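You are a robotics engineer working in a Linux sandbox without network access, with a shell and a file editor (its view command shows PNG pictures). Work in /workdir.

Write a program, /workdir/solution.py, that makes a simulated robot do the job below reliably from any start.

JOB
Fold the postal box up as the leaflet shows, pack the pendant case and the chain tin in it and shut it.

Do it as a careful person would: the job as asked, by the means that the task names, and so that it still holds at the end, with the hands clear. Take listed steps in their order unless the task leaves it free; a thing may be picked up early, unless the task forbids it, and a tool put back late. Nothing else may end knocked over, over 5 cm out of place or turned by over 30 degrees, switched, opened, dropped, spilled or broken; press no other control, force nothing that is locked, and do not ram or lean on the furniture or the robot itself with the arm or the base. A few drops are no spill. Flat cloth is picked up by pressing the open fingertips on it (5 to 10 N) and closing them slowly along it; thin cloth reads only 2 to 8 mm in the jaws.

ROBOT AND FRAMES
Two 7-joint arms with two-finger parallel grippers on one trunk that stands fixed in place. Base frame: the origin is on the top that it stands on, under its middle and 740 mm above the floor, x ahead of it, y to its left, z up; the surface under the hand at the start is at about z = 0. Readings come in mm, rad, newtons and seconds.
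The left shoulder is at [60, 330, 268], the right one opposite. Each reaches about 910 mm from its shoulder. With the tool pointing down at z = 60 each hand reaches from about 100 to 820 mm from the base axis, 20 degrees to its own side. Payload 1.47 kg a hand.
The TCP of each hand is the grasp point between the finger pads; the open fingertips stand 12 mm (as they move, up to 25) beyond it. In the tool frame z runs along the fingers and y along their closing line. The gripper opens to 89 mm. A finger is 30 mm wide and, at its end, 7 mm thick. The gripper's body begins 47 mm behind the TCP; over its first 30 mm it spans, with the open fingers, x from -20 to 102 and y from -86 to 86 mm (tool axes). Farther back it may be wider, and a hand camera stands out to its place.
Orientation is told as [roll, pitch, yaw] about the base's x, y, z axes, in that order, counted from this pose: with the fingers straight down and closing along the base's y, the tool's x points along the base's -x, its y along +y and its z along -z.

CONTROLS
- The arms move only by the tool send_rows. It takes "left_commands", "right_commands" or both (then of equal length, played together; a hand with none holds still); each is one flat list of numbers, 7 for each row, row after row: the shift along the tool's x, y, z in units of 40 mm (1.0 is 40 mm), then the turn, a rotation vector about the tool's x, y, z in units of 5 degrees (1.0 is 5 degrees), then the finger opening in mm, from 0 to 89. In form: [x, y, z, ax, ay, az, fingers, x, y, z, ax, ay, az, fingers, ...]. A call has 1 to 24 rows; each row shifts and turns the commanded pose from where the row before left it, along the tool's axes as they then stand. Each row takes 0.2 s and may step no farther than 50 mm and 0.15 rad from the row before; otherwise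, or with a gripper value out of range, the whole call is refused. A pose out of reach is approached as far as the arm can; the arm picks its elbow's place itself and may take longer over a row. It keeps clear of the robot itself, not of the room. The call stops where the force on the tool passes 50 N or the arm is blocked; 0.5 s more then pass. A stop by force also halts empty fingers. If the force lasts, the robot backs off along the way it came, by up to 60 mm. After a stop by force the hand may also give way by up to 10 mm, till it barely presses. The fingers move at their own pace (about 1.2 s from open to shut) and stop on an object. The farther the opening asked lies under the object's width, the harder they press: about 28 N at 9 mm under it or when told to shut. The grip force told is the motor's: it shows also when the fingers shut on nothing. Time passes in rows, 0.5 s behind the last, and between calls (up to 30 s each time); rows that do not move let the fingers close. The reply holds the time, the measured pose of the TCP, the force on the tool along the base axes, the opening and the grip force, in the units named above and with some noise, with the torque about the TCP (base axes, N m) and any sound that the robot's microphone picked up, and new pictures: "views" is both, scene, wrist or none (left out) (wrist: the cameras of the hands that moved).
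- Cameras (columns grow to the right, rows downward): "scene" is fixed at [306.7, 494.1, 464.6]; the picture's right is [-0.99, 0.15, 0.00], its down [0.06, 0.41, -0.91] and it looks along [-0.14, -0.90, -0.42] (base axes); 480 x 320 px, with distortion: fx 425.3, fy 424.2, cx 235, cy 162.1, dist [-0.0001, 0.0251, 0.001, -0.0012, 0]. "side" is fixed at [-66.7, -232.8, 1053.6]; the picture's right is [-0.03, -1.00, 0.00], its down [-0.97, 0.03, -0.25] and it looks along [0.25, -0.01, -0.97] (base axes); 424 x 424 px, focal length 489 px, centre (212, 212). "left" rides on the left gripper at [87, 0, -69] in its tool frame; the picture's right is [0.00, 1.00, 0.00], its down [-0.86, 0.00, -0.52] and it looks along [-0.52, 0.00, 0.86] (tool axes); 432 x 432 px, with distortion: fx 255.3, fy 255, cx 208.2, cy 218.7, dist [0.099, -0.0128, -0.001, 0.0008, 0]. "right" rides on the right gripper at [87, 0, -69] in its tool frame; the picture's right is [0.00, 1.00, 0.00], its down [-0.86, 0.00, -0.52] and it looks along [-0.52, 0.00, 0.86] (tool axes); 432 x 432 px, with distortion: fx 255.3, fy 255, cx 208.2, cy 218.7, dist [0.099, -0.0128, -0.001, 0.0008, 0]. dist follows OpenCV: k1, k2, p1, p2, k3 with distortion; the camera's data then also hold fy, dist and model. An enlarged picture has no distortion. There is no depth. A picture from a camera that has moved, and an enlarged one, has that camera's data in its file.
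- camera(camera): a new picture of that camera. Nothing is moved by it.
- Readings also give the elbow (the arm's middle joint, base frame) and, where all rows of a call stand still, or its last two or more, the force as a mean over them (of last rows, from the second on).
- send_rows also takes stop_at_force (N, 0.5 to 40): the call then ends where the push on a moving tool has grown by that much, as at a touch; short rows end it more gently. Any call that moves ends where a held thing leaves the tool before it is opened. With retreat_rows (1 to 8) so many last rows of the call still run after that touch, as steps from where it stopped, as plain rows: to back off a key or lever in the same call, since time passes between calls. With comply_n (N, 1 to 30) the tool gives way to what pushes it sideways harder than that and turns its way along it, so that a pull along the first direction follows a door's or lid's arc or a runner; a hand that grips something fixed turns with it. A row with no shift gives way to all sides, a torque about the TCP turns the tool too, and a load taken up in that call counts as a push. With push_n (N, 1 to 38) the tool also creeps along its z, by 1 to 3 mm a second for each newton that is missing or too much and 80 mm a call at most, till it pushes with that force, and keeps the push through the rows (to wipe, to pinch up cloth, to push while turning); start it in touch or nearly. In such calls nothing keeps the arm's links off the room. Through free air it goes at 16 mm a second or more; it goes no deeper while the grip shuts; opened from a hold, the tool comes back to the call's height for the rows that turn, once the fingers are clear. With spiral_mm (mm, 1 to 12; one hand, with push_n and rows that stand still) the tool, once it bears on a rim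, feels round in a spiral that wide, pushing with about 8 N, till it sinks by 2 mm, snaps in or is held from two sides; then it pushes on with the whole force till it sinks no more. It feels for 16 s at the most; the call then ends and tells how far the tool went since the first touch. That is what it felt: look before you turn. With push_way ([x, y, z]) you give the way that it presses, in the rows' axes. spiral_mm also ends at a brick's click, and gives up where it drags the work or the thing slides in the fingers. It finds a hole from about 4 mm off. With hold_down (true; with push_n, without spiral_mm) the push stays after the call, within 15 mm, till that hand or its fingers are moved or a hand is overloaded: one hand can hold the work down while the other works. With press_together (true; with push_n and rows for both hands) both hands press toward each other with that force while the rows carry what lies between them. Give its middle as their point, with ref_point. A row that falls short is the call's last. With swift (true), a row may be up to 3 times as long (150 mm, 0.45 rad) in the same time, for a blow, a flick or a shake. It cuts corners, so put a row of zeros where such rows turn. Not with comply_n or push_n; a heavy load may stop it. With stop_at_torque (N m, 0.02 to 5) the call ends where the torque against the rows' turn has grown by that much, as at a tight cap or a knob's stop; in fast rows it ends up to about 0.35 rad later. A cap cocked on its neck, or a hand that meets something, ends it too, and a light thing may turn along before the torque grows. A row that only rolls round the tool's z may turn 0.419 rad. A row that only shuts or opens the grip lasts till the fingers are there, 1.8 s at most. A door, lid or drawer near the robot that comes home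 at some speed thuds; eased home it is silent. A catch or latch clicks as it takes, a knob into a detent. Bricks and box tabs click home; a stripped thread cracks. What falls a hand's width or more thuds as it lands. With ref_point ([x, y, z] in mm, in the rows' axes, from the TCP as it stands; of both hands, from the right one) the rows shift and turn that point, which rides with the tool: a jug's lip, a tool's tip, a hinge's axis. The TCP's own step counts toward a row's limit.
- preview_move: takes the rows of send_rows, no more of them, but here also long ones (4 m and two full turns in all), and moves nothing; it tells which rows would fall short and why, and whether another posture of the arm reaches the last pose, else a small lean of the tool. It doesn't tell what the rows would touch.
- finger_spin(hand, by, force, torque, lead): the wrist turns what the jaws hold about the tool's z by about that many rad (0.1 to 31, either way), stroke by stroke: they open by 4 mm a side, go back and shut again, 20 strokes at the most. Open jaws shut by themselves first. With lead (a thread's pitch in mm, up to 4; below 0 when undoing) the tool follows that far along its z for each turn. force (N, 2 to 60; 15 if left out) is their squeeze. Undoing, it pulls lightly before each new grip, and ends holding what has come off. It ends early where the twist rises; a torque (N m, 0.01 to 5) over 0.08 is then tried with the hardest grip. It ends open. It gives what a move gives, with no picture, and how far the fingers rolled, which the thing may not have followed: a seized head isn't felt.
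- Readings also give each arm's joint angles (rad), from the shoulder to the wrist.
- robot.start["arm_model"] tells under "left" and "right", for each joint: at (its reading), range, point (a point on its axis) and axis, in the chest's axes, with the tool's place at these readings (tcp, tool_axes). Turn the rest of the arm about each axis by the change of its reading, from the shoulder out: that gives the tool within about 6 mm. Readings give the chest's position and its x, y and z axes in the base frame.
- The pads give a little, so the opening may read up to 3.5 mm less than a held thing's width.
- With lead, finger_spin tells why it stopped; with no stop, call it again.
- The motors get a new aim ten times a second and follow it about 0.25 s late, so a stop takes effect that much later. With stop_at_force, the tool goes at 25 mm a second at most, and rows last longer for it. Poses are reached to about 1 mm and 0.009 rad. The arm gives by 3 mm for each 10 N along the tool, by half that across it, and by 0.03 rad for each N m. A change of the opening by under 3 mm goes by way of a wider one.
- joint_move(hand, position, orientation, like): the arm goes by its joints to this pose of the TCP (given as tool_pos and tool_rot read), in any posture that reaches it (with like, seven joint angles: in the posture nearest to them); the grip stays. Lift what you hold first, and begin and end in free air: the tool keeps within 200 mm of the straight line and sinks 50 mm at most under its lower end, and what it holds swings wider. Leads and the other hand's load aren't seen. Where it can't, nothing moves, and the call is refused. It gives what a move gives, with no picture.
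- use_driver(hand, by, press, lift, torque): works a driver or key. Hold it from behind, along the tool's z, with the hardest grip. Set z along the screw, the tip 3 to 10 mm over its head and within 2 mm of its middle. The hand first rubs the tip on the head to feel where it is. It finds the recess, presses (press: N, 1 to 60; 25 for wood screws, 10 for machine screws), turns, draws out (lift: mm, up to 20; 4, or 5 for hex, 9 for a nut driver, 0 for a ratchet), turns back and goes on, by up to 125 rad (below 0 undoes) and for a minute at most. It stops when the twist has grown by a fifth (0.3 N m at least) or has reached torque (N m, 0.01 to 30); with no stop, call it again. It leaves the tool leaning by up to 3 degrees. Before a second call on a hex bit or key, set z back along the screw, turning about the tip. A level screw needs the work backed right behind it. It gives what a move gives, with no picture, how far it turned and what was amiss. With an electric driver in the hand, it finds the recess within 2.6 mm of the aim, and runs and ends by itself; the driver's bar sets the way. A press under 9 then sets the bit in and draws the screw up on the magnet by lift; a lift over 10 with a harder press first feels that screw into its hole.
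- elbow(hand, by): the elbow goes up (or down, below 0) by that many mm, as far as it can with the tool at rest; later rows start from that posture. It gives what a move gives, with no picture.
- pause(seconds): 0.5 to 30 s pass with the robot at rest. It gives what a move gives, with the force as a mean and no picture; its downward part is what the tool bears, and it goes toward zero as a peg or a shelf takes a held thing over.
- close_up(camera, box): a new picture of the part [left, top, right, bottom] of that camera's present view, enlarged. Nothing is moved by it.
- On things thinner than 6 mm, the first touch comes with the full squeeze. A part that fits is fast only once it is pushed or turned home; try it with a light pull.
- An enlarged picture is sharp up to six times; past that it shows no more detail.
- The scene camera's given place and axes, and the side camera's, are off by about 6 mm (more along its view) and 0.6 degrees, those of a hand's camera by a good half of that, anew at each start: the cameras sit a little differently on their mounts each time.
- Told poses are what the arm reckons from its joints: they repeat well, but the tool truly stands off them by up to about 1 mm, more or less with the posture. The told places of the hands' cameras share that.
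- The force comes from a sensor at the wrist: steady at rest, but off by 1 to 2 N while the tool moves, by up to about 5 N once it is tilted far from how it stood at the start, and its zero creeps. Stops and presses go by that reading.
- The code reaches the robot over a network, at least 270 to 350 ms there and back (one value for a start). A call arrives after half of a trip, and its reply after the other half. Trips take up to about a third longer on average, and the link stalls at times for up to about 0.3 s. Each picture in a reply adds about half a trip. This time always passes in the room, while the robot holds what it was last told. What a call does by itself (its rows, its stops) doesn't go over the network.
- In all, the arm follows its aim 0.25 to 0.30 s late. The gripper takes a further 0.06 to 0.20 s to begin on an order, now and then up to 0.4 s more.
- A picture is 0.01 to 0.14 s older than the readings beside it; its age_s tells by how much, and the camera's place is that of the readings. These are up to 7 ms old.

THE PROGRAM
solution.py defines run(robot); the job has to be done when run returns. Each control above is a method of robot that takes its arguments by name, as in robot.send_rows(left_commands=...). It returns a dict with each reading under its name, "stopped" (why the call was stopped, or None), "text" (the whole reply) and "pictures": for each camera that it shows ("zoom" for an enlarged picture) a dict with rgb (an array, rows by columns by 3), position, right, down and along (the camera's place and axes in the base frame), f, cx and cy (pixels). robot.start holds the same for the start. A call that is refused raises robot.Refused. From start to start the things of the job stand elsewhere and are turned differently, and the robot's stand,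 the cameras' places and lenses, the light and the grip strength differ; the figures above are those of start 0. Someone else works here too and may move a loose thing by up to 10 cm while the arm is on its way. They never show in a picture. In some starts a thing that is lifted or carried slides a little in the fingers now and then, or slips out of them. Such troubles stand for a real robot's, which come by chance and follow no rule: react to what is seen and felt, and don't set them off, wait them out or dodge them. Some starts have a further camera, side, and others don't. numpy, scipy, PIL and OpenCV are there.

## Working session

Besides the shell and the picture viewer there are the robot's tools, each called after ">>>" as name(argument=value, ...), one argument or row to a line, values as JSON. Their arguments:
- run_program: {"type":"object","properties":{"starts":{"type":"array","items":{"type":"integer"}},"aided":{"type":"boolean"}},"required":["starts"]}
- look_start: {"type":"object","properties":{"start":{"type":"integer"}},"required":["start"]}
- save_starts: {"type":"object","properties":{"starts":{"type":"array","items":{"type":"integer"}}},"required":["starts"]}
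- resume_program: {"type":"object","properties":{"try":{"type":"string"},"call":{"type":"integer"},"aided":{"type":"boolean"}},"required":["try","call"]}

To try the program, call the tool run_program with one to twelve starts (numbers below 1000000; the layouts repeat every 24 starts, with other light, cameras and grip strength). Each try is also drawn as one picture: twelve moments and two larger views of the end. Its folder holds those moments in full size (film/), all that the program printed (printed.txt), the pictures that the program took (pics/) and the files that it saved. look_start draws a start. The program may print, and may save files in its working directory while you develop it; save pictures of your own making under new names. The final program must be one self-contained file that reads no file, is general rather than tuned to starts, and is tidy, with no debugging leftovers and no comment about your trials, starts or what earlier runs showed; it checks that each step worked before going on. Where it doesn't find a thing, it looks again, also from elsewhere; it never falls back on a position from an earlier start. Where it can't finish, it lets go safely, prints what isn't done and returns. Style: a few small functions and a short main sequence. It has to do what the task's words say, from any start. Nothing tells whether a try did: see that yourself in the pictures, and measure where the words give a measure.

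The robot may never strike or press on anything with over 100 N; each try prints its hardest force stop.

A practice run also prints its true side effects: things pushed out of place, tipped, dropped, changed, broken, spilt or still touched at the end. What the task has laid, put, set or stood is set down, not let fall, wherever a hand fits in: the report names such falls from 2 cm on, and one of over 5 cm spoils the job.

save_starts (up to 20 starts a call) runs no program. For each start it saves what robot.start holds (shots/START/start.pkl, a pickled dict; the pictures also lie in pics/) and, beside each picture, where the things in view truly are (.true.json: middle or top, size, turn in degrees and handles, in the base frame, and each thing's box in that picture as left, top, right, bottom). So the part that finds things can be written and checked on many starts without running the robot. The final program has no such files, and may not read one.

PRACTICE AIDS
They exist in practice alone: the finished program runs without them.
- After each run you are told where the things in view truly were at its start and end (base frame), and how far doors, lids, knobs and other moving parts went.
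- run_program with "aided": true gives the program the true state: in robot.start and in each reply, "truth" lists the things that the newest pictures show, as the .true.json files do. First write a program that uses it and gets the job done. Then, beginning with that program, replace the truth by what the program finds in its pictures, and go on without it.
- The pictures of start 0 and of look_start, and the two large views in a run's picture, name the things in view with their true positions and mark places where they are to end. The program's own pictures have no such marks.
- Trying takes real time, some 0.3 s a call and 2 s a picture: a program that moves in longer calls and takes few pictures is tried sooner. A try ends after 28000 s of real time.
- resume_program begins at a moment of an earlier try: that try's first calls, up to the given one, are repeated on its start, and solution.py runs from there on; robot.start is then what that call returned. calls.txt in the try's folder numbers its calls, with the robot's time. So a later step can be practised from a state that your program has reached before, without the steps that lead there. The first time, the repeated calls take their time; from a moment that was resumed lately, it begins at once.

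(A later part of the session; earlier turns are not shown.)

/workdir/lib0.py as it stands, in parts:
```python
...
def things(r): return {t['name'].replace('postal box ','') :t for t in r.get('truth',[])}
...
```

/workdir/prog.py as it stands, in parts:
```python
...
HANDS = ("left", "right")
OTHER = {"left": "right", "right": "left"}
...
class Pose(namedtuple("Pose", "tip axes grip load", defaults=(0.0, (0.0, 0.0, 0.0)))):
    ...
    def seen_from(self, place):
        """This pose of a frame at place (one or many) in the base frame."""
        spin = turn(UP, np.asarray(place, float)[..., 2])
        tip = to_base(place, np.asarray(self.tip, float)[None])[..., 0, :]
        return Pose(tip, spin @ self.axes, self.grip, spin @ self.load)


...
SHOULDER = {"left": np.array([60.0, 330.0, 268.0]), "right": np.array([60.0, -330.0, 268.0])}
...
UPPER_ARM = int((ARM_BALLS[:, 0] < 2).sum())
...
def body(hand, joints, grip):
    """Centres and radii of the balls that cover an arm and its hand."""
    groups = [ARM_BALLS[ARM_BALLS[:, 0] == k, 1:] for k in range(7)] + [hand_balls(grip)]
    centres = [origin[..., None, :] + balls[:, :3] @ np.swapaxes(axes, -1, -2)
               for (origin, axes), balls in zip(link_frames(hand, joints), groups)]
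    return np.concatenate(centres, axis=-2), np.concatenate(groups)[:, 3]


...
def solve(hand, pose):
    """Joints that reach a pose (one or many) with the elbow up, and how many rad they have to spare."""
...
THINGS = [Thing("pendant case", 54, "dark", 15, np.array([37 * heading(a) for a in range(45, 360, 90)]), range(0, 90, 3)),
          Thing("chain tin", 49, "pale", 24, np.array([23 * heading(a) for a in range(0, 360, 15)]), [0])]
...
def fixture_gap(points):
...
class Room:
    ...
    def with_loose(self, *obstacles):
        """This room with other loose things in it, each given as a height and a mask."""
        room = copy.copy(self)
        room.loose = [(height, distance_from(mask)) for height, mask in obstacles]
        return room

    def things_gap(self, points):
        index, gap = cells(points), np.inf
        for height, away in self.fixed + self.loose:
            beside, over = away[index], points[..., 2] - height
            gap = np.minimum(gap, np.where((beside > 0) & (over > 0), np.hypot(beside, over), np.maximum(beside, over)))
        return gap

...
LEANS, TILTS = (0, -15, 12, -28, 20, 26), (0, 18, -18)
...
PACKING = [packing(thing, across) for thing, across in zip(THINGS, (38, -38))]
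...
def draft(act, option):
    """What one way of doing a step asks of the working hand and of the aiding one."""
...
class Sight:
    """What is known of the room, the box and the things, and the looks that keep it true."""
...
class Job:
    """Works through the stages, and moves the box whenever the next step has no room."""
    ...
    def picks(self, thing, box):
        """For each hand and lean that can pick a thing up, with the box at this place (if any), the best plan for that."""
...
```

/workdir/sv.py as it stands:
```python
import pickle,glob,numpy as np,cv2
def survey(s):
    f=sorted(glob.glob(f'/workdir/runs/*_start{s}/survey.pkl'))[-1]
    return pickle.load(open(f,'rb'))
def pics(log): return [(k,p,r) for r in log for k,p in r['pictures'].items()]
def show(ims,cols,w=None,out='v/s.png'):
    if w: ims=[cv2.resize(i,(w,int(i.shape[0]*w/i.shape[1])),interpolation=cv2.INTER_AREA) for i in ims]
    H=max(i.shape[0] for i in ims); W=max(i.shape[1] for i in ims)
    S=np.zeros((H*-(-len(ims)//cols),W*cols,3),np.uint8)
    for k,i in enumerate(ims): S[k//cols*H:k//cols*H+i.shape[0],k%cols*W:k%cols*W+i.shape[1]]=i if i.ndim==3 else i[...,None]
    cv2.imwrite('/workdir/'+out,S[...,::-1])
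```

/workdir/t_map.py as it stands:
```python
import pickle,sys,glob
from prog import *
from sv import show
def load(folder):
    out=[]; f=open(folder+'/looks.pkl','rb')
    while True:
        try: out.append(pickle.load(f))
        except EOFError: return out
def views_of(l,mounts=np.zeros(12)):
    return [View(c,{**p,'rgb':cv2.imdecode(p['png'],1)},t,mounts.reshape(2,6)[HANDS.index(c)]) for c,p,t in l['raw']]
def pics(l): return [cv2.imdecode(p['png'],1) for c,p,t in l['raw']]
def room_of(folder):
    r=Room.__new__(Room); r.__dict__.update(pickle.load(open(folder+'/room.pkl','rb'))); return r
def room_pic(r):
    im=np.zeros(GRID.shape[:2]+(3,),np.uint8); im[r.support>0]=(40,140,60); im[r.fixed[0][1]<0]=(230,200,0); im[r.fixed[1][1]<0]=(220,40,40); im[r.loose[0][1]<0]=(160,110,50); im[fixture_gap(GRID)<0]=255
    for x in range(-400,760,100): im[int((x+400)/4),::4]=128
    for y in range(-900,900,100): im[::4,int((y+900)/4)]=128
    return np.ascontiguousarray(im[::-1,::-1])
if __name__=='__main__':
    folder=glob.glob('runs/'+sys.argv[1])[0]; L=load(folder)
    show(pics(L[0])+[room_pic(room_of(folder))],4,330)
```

View /workdir/v/s.png

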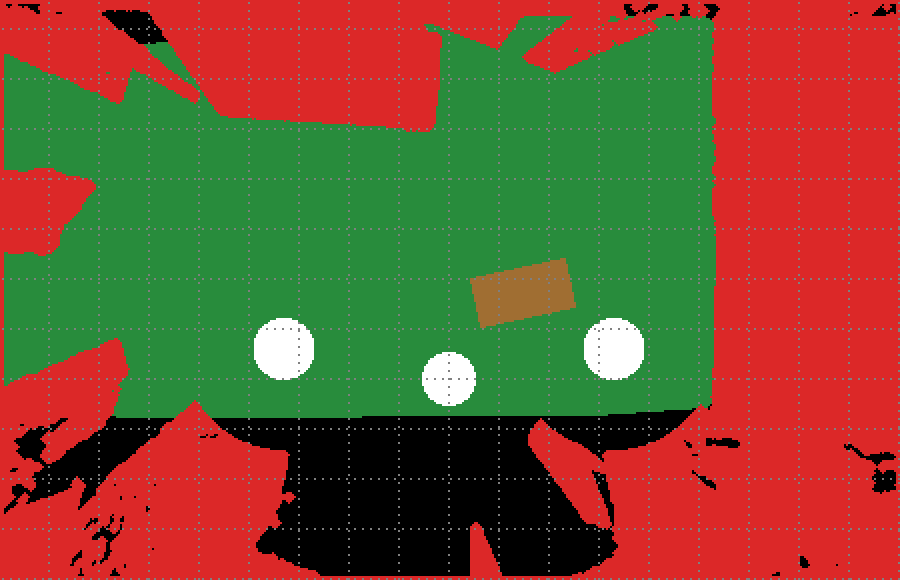

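```bash
cd /workdir; cat > t_p2.py <<'EOF'
from t_map import *
import prog
np.set_printoptions(precision=0,suppress=True)
f='runs/052_start190'; d=pickle.load(open(f+'/snap459.pkl','rb'))
job=Job.__new__(Job); sg=Sight.__new__(Sight); job.sight=sg; sg.__dict__.update(d['sight']); sg.room=r=room_of(f)
t=THINGS[0]; p=sg.things[t.name]; print(p, sg.place, list(job.picks(t,None)), list(job.picks(t,sg.place)))
print([(o['lean'],o['camera']) for o in PACKING[0].options])
room=r.with_loose()
for hand in HANDS:
  for lean in LEANS:
    for cam in range(0,360,90):
        plan=draft(pick_up,dict(width=54,floor=9,lean=lean,camera=cam)); W=[]
        for pose in plan.tracks[0]:
            q,sp=solve(hand,pose.seen_from(p)); c,rad=body(hand,q,pose.grip); c,rad=c[UPPER_ARM:],rad[UPPER_ARM:]
            sh=np.linalg.norm(c-SHOULDER[OTHER[hand]],axis=-1)-140-rad
            W.append([sp*250,(room.things_gap(c)-rad).min(),(fixture_gap(c)-rad).min(),sh.min(),sh.argmin()+UPPER_ARM])
        W=np.array(W)
        if W[:,:4].min()>-25: print(hand,lean,cam,W[:,:4].min(0),W[W[:,3].argmin(),4])
EOF
python3 t_p2.py; grep "pick_up" runs/038_start22/log.txt
```

```text
[  80. -148.   81.] [ 213.  114. 1403.] [] []
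[(0, 0), (0, 180), (-15, 0), (-15, 180), (12, 0), (12, 180), (-28, 0), (-28, 180), (20, 0), (26, 0)]
left 0 0 [-23. 210.  12. -13.] 33.0
left 0 90 [ 78. 177.  33.  -5.] 26.0
left 0 270 [ 78. 216.  33.  -5.] 25.0
left -15 90 [104. 205.  39.  -4.] 26.0
left -15 270 [ 53. 179.  -5.  -2.] 25.0
left 12 0 [ -3. 211.  -3.  11.] 33.0
left 12 90 [ 59. 158.   2.  -3.] 26.0
left 12 270 [ 99. 229.  39.  -5.] 25.0
left -28 90 [121. 202.  41.   0.] 26.0
left 20 90 [ 44. 146. -14.  -1.] 26.0
left 20 270 [114. 225.  40.  -3.] 25.0
left 26 90 [ 32. 132. -24.   2.] 26.0
left 26 270 [125. 206.  40.  -1.] 25.0
right 12 0 [  7. -16.  -3. 213.] 35.0
right -28 90 [  1. -16.  25. 278.] 25.0
right 20 0 [ 23.  32.  -7. 205.] 18.0
right 26 0 [ 35.  64.  -9. 180.] 18.0
#373 t736 ACT pick_up {} left {'width': 49, 'floor': np.float64(9.0), 'lean': 0, 'camera': 30}
#395 t770 ACT pick_up {} left {'width': 54, 'floor': np.float64(9.0), 'lean': -15, 'camera': 90}
```

```bash
cd /workdir && ls && wc -l src/*.py && cat src/4_room.py
```

```text
__pycache__
build.py
carve.pkl
carve.py
carve2.py
comp.py
dbg.pkl
dry.py
dry2.py
e1.py
ed.py
g.py
geo.py
inbox.pkl
lay.py
lg.sh
lib0.py
o12.txt
o13.txt
o2.txt
o20.txt
o21.txt
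o_dry.txt
ortho.py
ov.py
pics
pl.py
probe_tail.py
prog.py
prog_a.py
prog_o.py
proto19.py
rec.py
resume.txt
runs
shots
solution.py
sph.py
src
src_038
src_049
src_old
start0
stuck.pkl
stuck1.pkl
stuck21.pkl
sv.py
t_ag.py
t_blk.py
t_cnt.py
t_d2.py
t_d3.py
t_d4.py
t_d5.py
t_d6.py
t_d7.py
t_d8.py
t_dbg.py
t_e.py
t_fit.py
t_hold.py
t_i.py
t_i2.py
t_in.py
t_in2.py
t_l.py
t_l2.py
t_m2.py
t_map.py
t_n.py
t_nr.py
t_p.py
t_p2.py
t_plan.py
t_q3.py
t_room.py
t_see.py
t_sh.py
t_sl.py
t_st.py
t_su.py
t_survey.py
t_v.py
tail.py
tools.py
tr.sh
v
   195 src/1_arm.py
    83 src/2_box.py
   169 src/3_see.py
   167 src/4_room.py
   490 src/5_steps.py
   300 src/6_plan.py
   196 src/7_drive.py
   101 src/8_route.py
   400 src/9_job.py
  2101 total
# ---------------------------------------------------------------- the room

CELL = 4.0
CORNER = np.array([-400.0, -900.0])
GRID = np.stack(np.meshgrid(np.arange(290), np.arange(450), 0, indexing="ij"), -1)[:, :, 0] * CELL + [*CORNER, 0]
# The robot's own columns and camera pole, as rods with two ends and a radius.
FIXTURES = np.array([(60, 330, 0, 60, 330, 270, 62), (60, -330, 0, 60, -330, 270, 62), (0, 0, 0, 0, 0, 50, 54),
                     (-100, 0, 90, 48, 0, 90, 40), (0, 0, 110, -138, 0, 690, 26)], float)
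BOARD = np.array([(-50, -95, 9), (50, -95, 9), (50, 95, 9), (-50, 95, 9)], float)
SHELF_EDGE, SHELF_HEIGHT = 415.0, 600.0


def cells(points):
    index = np.clip(np.round((points[..., :2] - CORNER) / CELL).astype(int), 0, np.array(GRID.shape[:2]) - 1)
    return index[..., 0], index[..., 1]


def footprint(polygons, place):
    mask = np.zeros(GRID.shape[:2], np.uint8)
    for polygon in polygons:
        cv2.fillPoly(mask, [np.stack(cells(to_base(place, polygon))[::-1], -1).astype(np.int32)], 1)
    return mask > 0


def distance_from(mask):
    """For each cell, how far it lies outside the mask; negative inside it."""
    if not mask.any():
        return np.full(mask.shape, 999.0)
    return CELL * np.where(mask, 0.5 - ndimage.distance_transform_edt(mask), ndimage.distance_transform_edt(~mask) - 0.5)


def large_patches(mask, size):
    """The patches of a mask that cover more than a square of this size."""
    patches = ndimage.label(mask)[0]
    return mask & (np.bincount(patches.ravel())[patches] * CELL ** 2 > size ** 2)


def hull(mask):
    """The convex hull of a mask's large patches."""
    solid = large_patches(ndimage.binary_opening(mask, iterations=2), 150)
    corners = cv2.convexHull(np.argwhere(solid)[:, ::-1].astype(np.int32))
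    return cv2.fillConvexPoly(np.zeros(mask.shape, np.uint8), corners, 1) > 0


def votes(views, kind, height=0.0):
    """For each cell, how many views show this kind of colour at this height."""
    total = np.zeros(GRID.shape[:2])
    for view in views:
        points = GRID + UP * height
        near = np.linalg.norm(points - view.position, axis=-1) < 2.7 * (view.position[2] - height)
        total += near * (sample(getattr(view, kind), view.project(points)) > 0.5)
    return total


def search(evidence, polygons, yaws, rim=0, allowed=True):
    """The place at which these polygons cover the most evidence, and the mean evidence there,
    less that of a rim so many cells wide round them. Only the allowed cells count as places."""
    best = (None, -np.inf)
    half = int(max(np.linalg.norm(polygon[:, :2], axis=1).max() for polygon in polygons) / CELL) + rim + 2
    for yaw in yaws:
        inside = np.zeros((2 * half + 1,) * 2, np.uint8)
        for polygon in polygons:
            cv2.fillPoly(inside, [np.round(to_base((0, 0, yaw), polygon)[:, 1::-1] / CELL + half).astype(np.int32)], 1)
        pattern = inside / inside.sum()
        if rim:
            away = ndimage.distance_transform_edt(inside == 0)
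            around = (away > 1.5) & (away <= rim + 1)
            pattern -= around / around.sum()
        score = cv2.filter2D(evidence.astype(np.float32), -1, pattern, borderType=cv2.BORDER_CONSTANT) * allowed
        if score.max() > best[1]:
            best = np.r_[GRID[np.unravel_index(score.argmax(), score.shape)][:2], yaw], score.max()
    return best


def search_box(views, angles, yaws):
    """A rough place of the box anywhere on the table, or None."""
    card = np.minimum(votes(views, "card") - 0.5 * votes(views, "white"), 2) / 2
    low = [panel for panel in shape(angles)[0] if panel[:, 2].max() < 30]
    place, score = search(np.where(votes(views, "table") > 0, -1.0, card), low, yaws, rim=8 if angles else 0)
    return place if score > 0.3 else None


def search_board(views):
    """The place of the wooden board that the things lie on, or None."""
    evidence = np.where(votes(views, "table", 9) > 0, -1.0, np.minimum(votes(views, "wood", 9), 1))
    place, score = search(evidence, [BOARD], range(0, 180, 3))
    return place if score > 0.25 else None


# A thing shows as a patch of one shade, whose middle lies at about one level whether it is on the board or not.
Thing = namedtuple("Thing", "name width shade level outline yaws")
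THINGS = [Thing("pendant case", 54, "dark", 15, np.array([37 * heading(a) for a in range(45, 360, 90)]), range(0, 90, 3)),
          Thing("chain tin", 49, "pale", 24, np.array([23 * heading(a) for a in range(0, 360, 15)]), [0])]


def search_thing(views, thing, allowed):
    """The place of a thing among the allowed cells, as the view that shows it best has it, or None."""
    bare = votes(views, "table", thing.level) + votes(views, "wood", thing.level) > 0
    allowed = allowed & ~ndimage.binary_erosion(bare, iterations=2)
    finds = [search(votes([view], thing.shade, thing.level), [thing.outline], thing.yaws, 4, allowed) for view in views]
    place, score = max(finds, key=lambda find: find[1])
    return place if score > 0.84 else None


def fixture_gap(points):
    gap = np.inf
    for rod in FIXTURES:
        span, offset = rod[3:6] - rod[:3], points - rod[:3]
        offset -= np.clip(offset @ span / (span @ span), 0, 1)[..., None] * span
        gap = np.minimum(gap, np.sqrt((offset * offset).sum(-1)) - rod[6])
    return gap


class Room:
    """Where the table bears, and how far each place is from what stands on or around it."""

    def __init__(self, views, box_cover, board):
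        table = votes(views, "table") > 0
        self.support = -distance_from(hull(table))
        table |= ndimage.binary_dilation(box_cover, iterations=3) & (votes(views, "card") > 0) | (fixture_gap(GRID) < 45)
        on_board = footprint([BOARD], board) if board is not None else np.zeros_like(table)
        table = ndimage.binary_closing(table | ndimage.binary_dilation(on_board, iterations=4), iterations=2)
        drop = ~table & (votes(views, "black") > votes(views, "grey"))
        x = GRID[..., 0]
        abreast = abs(x[:, 0] - 80) < 60
        beyond = (table[abreast].mean(axis=0) > 0.5) & (np.cumsum(table[::-1], axis=0)[::-1] == 0)
        drop |= beyond & (drop[beyond].mean() > 0.4)
        behind_robot = (fixture_gap(GRID) < 140) & (-150 < x) & (x < 60) & (votes(views, "gaudy") == 0)
        free = table | drop | behind_robot | ndimage.binary_dilation(box_cover, iterations=2)
        taken = ~ndimage.binary_closing(free, iterations=2)
        large, no_wall = large_patches(taken, 220), (x < 60) & ((table | drop)[abreast].mean(axis=0) > 0.5)
        small = large_patches(taken & ~large & (self.support > 0), 24)
        self.fixed = [(80.0, distance_from(small)), (280.0, distance_from(large)), (999.0, distance_from(large & ~no_wall))]
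        self.loose = [(30.0, distance_from(on_board))]

    def with_loose(self, *obstacles):
        """This room with other loose things in it, each given as a height and a mask."""
        room = copy.copy(self)
        room.loose = [(height, distance_from(mask)) for height, mask in obstacles]
        return room

    def things_gap(self, points):
        index, gap = cells(points), np.inf
        for height, away in self.fixed + self.loose:
            beside, over = away[index], points[..., 2] - height
            gap = np.minimum(gap, np.where((beside > 0) & (over > 0), np.hypot(beside, over), np.maximum(beside, over)))
        return gap

    def arm_gap(self, hand, balls):
        """Least gap between an arm (in one or many postures) and the room."""
        centres, radii = balls[0][..., UPPER_ARM:, :], balls[1][UPPER_ARM:]
        shelf = np.hypot(np.maximum(SHELF_EDGE - centres[..., 0], 0), np.maximum(SHELF_HEIGHT - centres[..., 2], 0))
        shoulder = np.linalg.norm(centres - SHOULDER[OTHER[hand]], axis=-1) - 140
        return (np.min([self.things_gap(centres), fixture_gap(centres), shelf, shoulder], axis=0) - radii).min(axis=-1)

    def box_gap(self, places, angles):
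        """Least gap between the box (at one or many places) and the room; flat card slips under the robot."""
        outline = box_points(angles)
        points = to_base(places, outline)
        gap = self.things_gap(points).min(axis=-1)
        if (outline[:, 2] > 5).any():
            gap = np.minimum(gap, fixture_gap(points[..., outline[:, 2] > 5, :]).min(axis=-1))
        return gap

    def bearing(self, places, points):
        """How far inside the table's edge the outermost of these points of the box frame lies."""
        return self.support[cells(to_base(places, np.array(points, float)))].min(axis=-1)
```

```bash
cd /workdir && cat src/7_drive.py && cat ed.py && cat tail.py
```

```text
# ---------------------------------------------------------------- driving the arms

Aim = namedtuple("Aim", "tcp axes grip")
MOST_ROWS = 24


def spin_between(start, goal):
    return Rotation.from_matrix(start.axes.T @ goal.axes).as_rotvec(degrees=True)


def spread_out(start, goals, step, swing):
    """One aim for each row, leading through the goals by at most `step` mm and `swing` degrees a row."""
    aims = []
    for goal in goals:
        shift, spin = goal.tcp - start.tcp, spin_between(start, goal)
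        count = int(np.ceil(max(np.linalg.norm(shift) / step, np.linalg.norm(spin) / swing, 1) - 1e-6))
        for part in np.arange(1, count + 1) / count:
            axes = start.axes @ Rotation.from_rotvec(spin * part, degrees=True).as_matrix()
            aims.append(Aim(start.tcp + shift * part, axes, goal.grip))
        start = goal
    return aims


class Arms:
    """Moves the arms in the base frame, and keeps what they were last told and what they last read."""

    def __init__(self, robot):
        self.robot, self.reading = robot, robot.start
        self.aims = {hand: self.measured(hand) for hand in HANDS}
        self.carrier = None

    def read(self, hand, what):
        return np.array(self.reading[f"{hand}_{what}"], float)

    def measured(self, hand):
        axes = Rotation.from_euler("xyz", self.read(hand, "tool_rot")).as_matrix() @ TOOL_DOWN
        return Aim(self.read(hand, "tool_pos"), axes, float(np.clip(self.read(hand, "opening"), 0, 89)))

    def pose(self, hand):
        tcp, axes, grip = self.measured(hand)
        return Pose(tcp + axes[:, 2] * tip_length(grip), axes, grip)

    def call(self, control, **arguments):
        """Runs one control and tells why it stopped; after a stop the arms aim at where they are."""
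        try:
            self.reading = getattr(self.robot, control)(**arguments)
        except self.robot.Refused as refusal:
            raise Upset(f"a move was refused: {refusal}") from None
        stopped = self.reading["stopped"]
        if stopped:
            self.aim_at_rest(*HANDS)
        return stopped

    def aim_at_rest(self, *hands):
        self.aims.update({hand: self.measured(hand)._replace(grip=self.aims[hand].grip) for hand in hands})

    def shortfall(self, hand):
        """By how much the robot has kept a hand farther from its aim than its load explains."""
        missing = np.linalg.norm(self.measured(hand).tcp - self.aims[hand].tcp) - np.linalg.norm(self.read(hand, "force"))
        return missing if f"{hand} hand out of reach" in self.reading["text"] else 0

    def send(self, rows, **options):
        """Sends one call of aims, equally many for each hand."""
        for hand, aims in rows.items():
            starts, self.aims[hand] = [self.aims[hand]] + aims, aims[-1]
            numbers = [[*start.axes.T @ (aim.tcp - start.tcp) / 40, *spin_between(start, aim) / 5,
                        0 if hand == self.carrier else aim.grip] for start, aim in zip(starts, aims)]
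            options[f"{hand}_commands"] = np.ravel(numbers).tolist()
        stopped = self.call("send_rows", views="none", **options)
        short = {hand: self.shortfall(hand) for hand in rows}
        self.aim_at_rest(*(hand for hand in rows if short[hand] > 2))
        if max(short.values()) > 8:
            raise Upset("the arm falls short")
        return stopped

    def follow(self, ways, step=40, swing=7.5):
        """Leads the hands through their aims. Card that slips out of a loose pinch is no reason to give up."""
        slips = 0
        while ways:
            rows = {hand: spread_out(self.aims[hand], way, step, swing) for hand, way in ways.items()}
            done = min(max(map(len, rows.values())), MOST_ROWS)
            ends = {hand: rows[hand][-1] if hand in rows else self.aims[hand] for hand in HANDS}
            stopped = self.send({hand: (aims + aims[-1:] * done)[:done] for hand, aims in rows.items()})
            ways = {hand: aims[done:] for hand, aims in rows.items() if aims[done:]}
            if stopped:
                slips += 1
                if "held thing" not in stopped or self.carrier or slips > 3:
                    raise Upset(stopped)
                lead = max(rows, key=lambda hand: len(rows[hand]))
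                done = 1 + np.argmin([np.linalg.norm(aim.tcp - self.aims[lead].tcp) for aim in rows[lead][:done]])
                ways = {hand: rows.get(hand, [])[done:] or [ends[hand]] for hand in HANDS}

    def grip(self, hand, opening):
        self.follow({hand: [self.aims[hand]._replace(grip=opening)]})

    def swing(self, hand, tcp, axes, joints):
        """Takes an arm by its joints to a pose in free air; if the robot will not, by rows along the same way."""
        goal = Aim(tcp, axes, self.aims[hand].grip)
        orientation = Rotation.from_matrix(axes @ TOOL_DOWN).as_euler("xyz").tolist()
        try:
            stopped = self.call("joint_move", hand=hand, position=tcp.tolist(), orientation=orientation, like=joints.tolist())
        except Upset:
            way = zip(*link_frames(hand, np.linspace(self.read(hand, "joint angles"), joints, 10)[1:-1])[-1])
            return self.follow({hand: [Aim(*frame, goal.grip) for frame in way] + [goal]}, step=25)
        if stopped:
            raise Upset(stopped)
        self.aims[hand] = goal

    def draw_in(self):
        """Brings the hands down and toward their columns, away from any shelf ahead."""
        ways = {}
        for hand, aim in self.aims.items():
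            lower = aim.tcp - UP * np.clip(aim.tcp[2] - 260, 0, 40)
            reach = (lower - SHOULDER[hand]) * [1, 1, 0]
            ways[hand] = [aim._replace(tcp=lower), aim._replace(tcp=lower - reach * (1 - 290 / max(reach[0], 290)))]
        self.follow(ways, step=20)

    def stand_clear(self):
        """Loosens any pinch and lifts both hands off the work."""
        for hand in sorted(HANDS, key=lambda hand: -self.pose(hand).tip[2]):
            pose = self.pose(hand)
            if pose.tip[2] < HOVER - 25:
                if pose.grip > self.aims[hand].grip + 1.5 and hand != self.carrier:
                    self.grip(hand, min(pose.grip + 25, 89))
                    pose = pose._replace(grip=self.aims[hand].grip)
                self.follow({hand: [Aim(above(pose).tcp, pose.axes, self.aims[hand].grip)]}, step=12)


class Hand:
    """One hand as the steps use it: in the frame of the box or of a thing."""

    def __init__(self, arms, name, place):
        self.arms, self.name, self.place = arms, name, np.array(place, float)
        self.spin, self.zero = turn(UP, place[2]), np.zeros(3)

    def aim(self, pose, hand):
        pose = pose.seen_from(self.place)
        return Aim(pose.tcp - compliance(hand, self.arms.read(hand, "joint angles")) @ pose.load, pose.axes, pose.grip)

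    def move(self, poses, partner=(), **pace):
        """Goes through poses, pressing on as far as their loads bend the arm; the other hand may go along."""
        ways = {self.name: poses, OTHER[self.name]: partner}
        self.arms.follow({hand: [self.aim(pose, hand) for pose in way] for hand, way in ways.items() if way}, **pace)

    def lower(self, pose):
        """Goes to a pose, or till it touches something."""
        aims = spread_out(self.arms.aims[self.name], [self.aim(pose, self.name)], 4, 2)
        self.arms.send({self.name: aims[:MOST_ROWS]}, stop_at_force=4)

    def grip(self, opening):
        if self.arms.carrier == self.name:
            self.arms.carrier = None
        self.arms.grip(self.name, opening)

    def clasp(self, width):
        """Shuts on a thing of this width, and keeps shut till the next grip."""
        self.grip(0)
        self.check_width(width, 6)
        self.arms.carrier = self.name

    def width(self):
        return self.arms.pose(self.name).grip

    def check_width(self, width, tolerance):
        if abs(self.width() - width) > tolerance:
            raise Upset("the fingers do not hold what they should")

    def check_resistance(self, direction, least):
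        if self.feel()[1] @ direction < least:
            raise Upset("the fingertip found nothing to press on")

    def check_free(self):
        if np.linalg.norm(self.arms.read(self.name, "force")) > 12:
            raise Upset("a finger came down on something")

    def tare(self):
        self.zero = self.arms.read(self.name, "force")

    def feel(self):
        """Where the fingertips are, and the force that they bear."""
        tip = self.arms.pose(self.name).tip - self.place * [1, 1, 0]
        return tip @ self.spin, (self.arms.read(self.name, "force") - self.zero) @ self.spin

    def press(self, load, tries=3):
        """Corrects the aim till the tool bears this load, and tells by how much."""
        start = self.arms.aims[self.name].tcp
        for _ in range(tries):
            missing = self.spin @ (load - self.feel()[1])
            if np.linalg.norm(missing) < 1.6 + np.linalg.norm(load) / 14:
                break
            aim, give = self.arms.aims[self.name], compliance(self.name, self.arms.read(self.name, "joint angles"))
            self.arms.follow({self.name: [aim._replace(tcp=aim.tcp - give @ missing)]}, step=4)
        return (self.arms.aims[self.name].tcp - start) @ self.spin

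    def wait(self, seconds):
        self.arms.call("pause", seconds=seconds)
def sub(f,a,b):
    f='/workdir/src/'+f+'.py' if '.' not in f else f
    t=open(f).read(); assert t.count(a)==1,(f,t.count(a),a); open(f,'w').write(t.replace(a,b))
def between(f,a,b,new):
    f='/workdir/src/'+f+'.py' if '.' not in f else f
    t=open(f).read(); assert t.count(a)==1,(f,t.count(a),a); i=t.index(a); j=t.index(b,i+1) if b else len(t); open(f,'w').write(t[:i]+new+t[j:])
# ======== development tail ========
import pickle,os,sys,glob,time,traceback,zlib
np.set_printoptions(precision=1,suppress=True,linewidth=200)
class Spy:
    def __init__(s,robot):
        s._r=robot; s.Refused=robot.Refused; s.start=robot.start; s.n=0; s.t=robot.start.get('t',0); s.truth={}; s.f=open('log.txt','w'); s.looks=open('looks.pkl','wb'); s.aided='truth' in robot.start; s.job=None; s.shots=[]
    def say(s,*a): print(f'#{s.n} t{s.t:.0f}',*a,file=s.f,flush=True)
    def __getattr__(s,name):
        def call(**kw):
            s.n+=1
            try: r=getattr(s._r,name)(**kw)
            except s._r.Refused as e: s.say('REFUSED',name,str(e)[:200]); raise
            s.t=r.get('t',s.t)
            if name=='camera':
                for t in r.get('truth',[]): s.truth[t['name'].replace('postal box ','')]=t
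                return r
            s.truth={}; o=[]
            pl=s.job.sight.place if s.job.sight.place is not None else np.zeros(3); B=turn(UP,pl[2])
            for h in HANDS:
                if h+'_commands' in kw or kw.get('hand')==h or np.linalg.norm(r[h+'_force'])>6:
                    R=Rotation.from_euler('xyz',r[h+'_tool_rot']).as_matrix()@TOOL_DOWN; g=r[h+'_opening']
                    e=np.linalg.norm(np.array(r[h+'_tool_pos'])-s.job.arms.aims[h].tcp)
                    o.append(f"{h[0]} {(r[h+'_tool_pos']+R[:,2]*tip_length(g)-pl*[1,1,0])@B} F{r[h+'_force']@B} g{g} e{e:.0f}"+(f" q3={r[h+'_joint angles'][2]:.1f}" if abs(r[h+'_joint angles'][2])>.25 else ''))
            s.say('  ',name[:2],*o,('STOP '+r['stopped'][:110]) if r['stopped'] else '',('HEARD '+str(r['heard'])) if r.get('heard') else '')
            if name=='send_rows' and s.aided and s.__dict__.get('acting') in TRACE:
                T={}
                for c in ('scene','left','right'):
                    for t in s._r.camera(camera=c).get('truth',[]): T[t['name'].replace('postal box ','')]=t
                A=true_state(T)[1]; s.say('      TR',*[f'{short(k)}={A[k]:.0f}' for k in TRACE[s.acting] if k in A])
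            return r
        return call
def true_state(T):
    A={('flap' if k=='lid flap' else k.replace('lid wing','wing')):t['now'] for k,t in T.items() if 'now' in t}
    K={'postal box':(0,0),'left side':(-86.5,0),'right side':(86.5,0),'back wall':(0,71.6),'front wall':(0,-71.6)}
    if abs(A.get('back wall',9))<3: K['lid']=(0,122.6)
    a=np.array([K[n] for n in K if n in T]); w=np.array([T[n].get('pivot',T[n].get('centre'))[:2] for n in K if n in T])
    if len(a)<3: return (np.r_[T['postal box']['centre'][:2],T['postal box']['yaw']] if 'postal box' in T else np.full(3,np.nan)),A
    a0,w0=a-a.mean(0),w-w.mean(0); y=np.degrees(np.arctan2((a0[:,0]*w0[:,1]-a0[:,1]*w0[:,0]).sum(),(a0*w0).sum()))
    return np.r_[w.mean(0)-turn(UP,y)[:2,:2]@a.mean(0),y],A
def short(k): return ''.join(w[0] for w in k.split()) if ' ' in k else k
def wrap(cls,name):
    def deco(f):
        old=getattr(cls,name); setattr(cls,name,lambda s,*a,**k:f(old,s,*a,**k))
    return deco
@wrap(View,'__init__')
def _(old,s,camera,picture,table,mount):
    old(s,camera,picture,table,mount); s.raw=(camera,{**{k:v for k,v in picture.items() if k!='rgb'},'png':cv2.imencode('.png',picture['rgb'])[1]},table)
@wrap(Sight,'recognise')
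def _(old,s,views,guesses,unsure=None):
    r=s.arms.robot; before=(dict(s.angles),s.tracker.mounts.copy(),s.tracker.certainty.copy()); ok=old(s,views,guesses,unsure)
    if r.aided and unsure: r.camera(camera='scene')
    tp,A=true_state(r.truth); e=(s.place-tp) if ok else np.full(3,np.nan); e[2]=(e[2]+180)%360-180
    pickle.dump(dict(n=r.n,raw=[v.raw for v in views],guesses=guesses,unsure=unsure,before=before,ok=ok,place=s.place,angles=s.angles,true=(tp,A),T=r.truth),r.looks); r.looks.flush()
    r.say('LOOK',len(views),'ok' if ok else 'FAIL',s.place,'err',e@turn(UP,tp[2]) if r.aided else '','agree',*(agreement(views,s.place,s.angles) if ok else ()),
          ' '.join(f"{short(k)}={s.angles.get(k,0):.0f}/{A.get(k,np.nan):.0f}" for k in PANELS if unsure and (k in unsure or abs(A.get(k,s.angles.get(k,0))-s.angles.get(k,0))>10)))
    return ok
@wrap(Sight,'spot_things')
def _(old,s,views,things=THINGS):
    r=s.arms.robot; p=old(s,views,things)
    pickle.dump(dict(n=r.n,raw=[v.raw for v in views],things=[t.name for t in things],T=r.truth,found=p),r.looks); r.looks.flush()
    r.say('SPOT',*[(t.name,s.things.get(t.name),r.truth.get(t.name,{}).get('centre'),r.truth.get(t.name,{}).get('yaw')) for t in things],'last',p); return p
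@wrap(Job,'act')
def _(old,s,act,option,hand,place):
    s.arms.robot.say('ACT',getattr(act,'func',act).__name__,{k:v for k,v in getattr(act,'keywords',{}).items()},hand,{k:(v[-1] if k=='places' else v.tip if k=='pose' else v) for k,v in option.items()})
    s.arms.robot.acting=getattr(act,'func',act).__name__
    try: old(s,act,option,hand,place)
    finally: s.arms.robot.acting=None
@wrap(Job,'advance')
def _(old,s):
    r=s.arms.robot; g=s.sight; r.say('SNAP',[x.name for x in s.stages[0]])
    if s.stages[0][0].name in STOP_AT: raise Failure('dev stop')
    if not os.path.exists('room.pkl'): pickle.dump(g.room.__dict__,open('room.pkl','wb'))
    pickle.dump(dict(sight={k:v for k,v in g.__dict__.items() if k not in('arms','tracker','room','latest')},tracker=g.tracker.__dict__,stages=[[x.name for x in st] for st in s.stages],
                     aims={h:tuple(a) for h,a in s.arms.aims.items()},reading={k:v for k,v in s.arms.reading.items() if k!='pictures'}),open(f'snap{r.n}.pkl','wb'))
    try: old(s)
    except (Upset,Failure) as e:
        r.say('!!',type(e).__name__,e); r.ups=r.__dict__.get('ups',0)+(not isinstance(e,Moved))
        if r.ups>=MAX_UPSETS: raise Failure('dev limit')
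        raise
@wrap(Job,'__init__')
def _(old,s,robot): old(s,robot); robot.job=s
@wrap(Sight,'survey')
def _(old,s):
    r=s.arms.robot
    if r.start.get('t',1)==0: return old(s)
    folder,n=open('/workdir/resume.txt').read().split(); folder=glob.glob(f'/workdir/runs/{folder}*')[0]
    d=pickle.load(open(f'{folder}/snap{n}.pkl','rb')); s.__dict__.update(d['sight']); s.tracker.__dict__.update(d['tracker']); r.n=int(n)
    s.room=Room.__new__(Room); s.room.__dict__.update(pickle.load(open(f'{folder}/room.pkl','rb')))
    s.arms.aims={h:Aim(*a) for h,a in d['aims'].items()}; s.arms.reading=d['reading']
    by={x.name:x for st in STAGES for x in st}; left={k for st in d['stages'] for k in st}; r.job.stages=[z for z in ([x for x in st if x.name in left] for st in STAGES) if z]
MAX_UPSETS=5
TRACE={}
STOP_AT=()
_run=run
def run(robot):
    spy=Spy(robot)
    try: _run(spy)
    except Exception: spy.say(traceback.format_exc()); print('CRASH')
    if spy.aided:
        for c in spy.start['pictures'] if 0 else ('scene','left','right'): spy.camera(camera=c)
        spy.say('END',*true_state(spy.truth))
```

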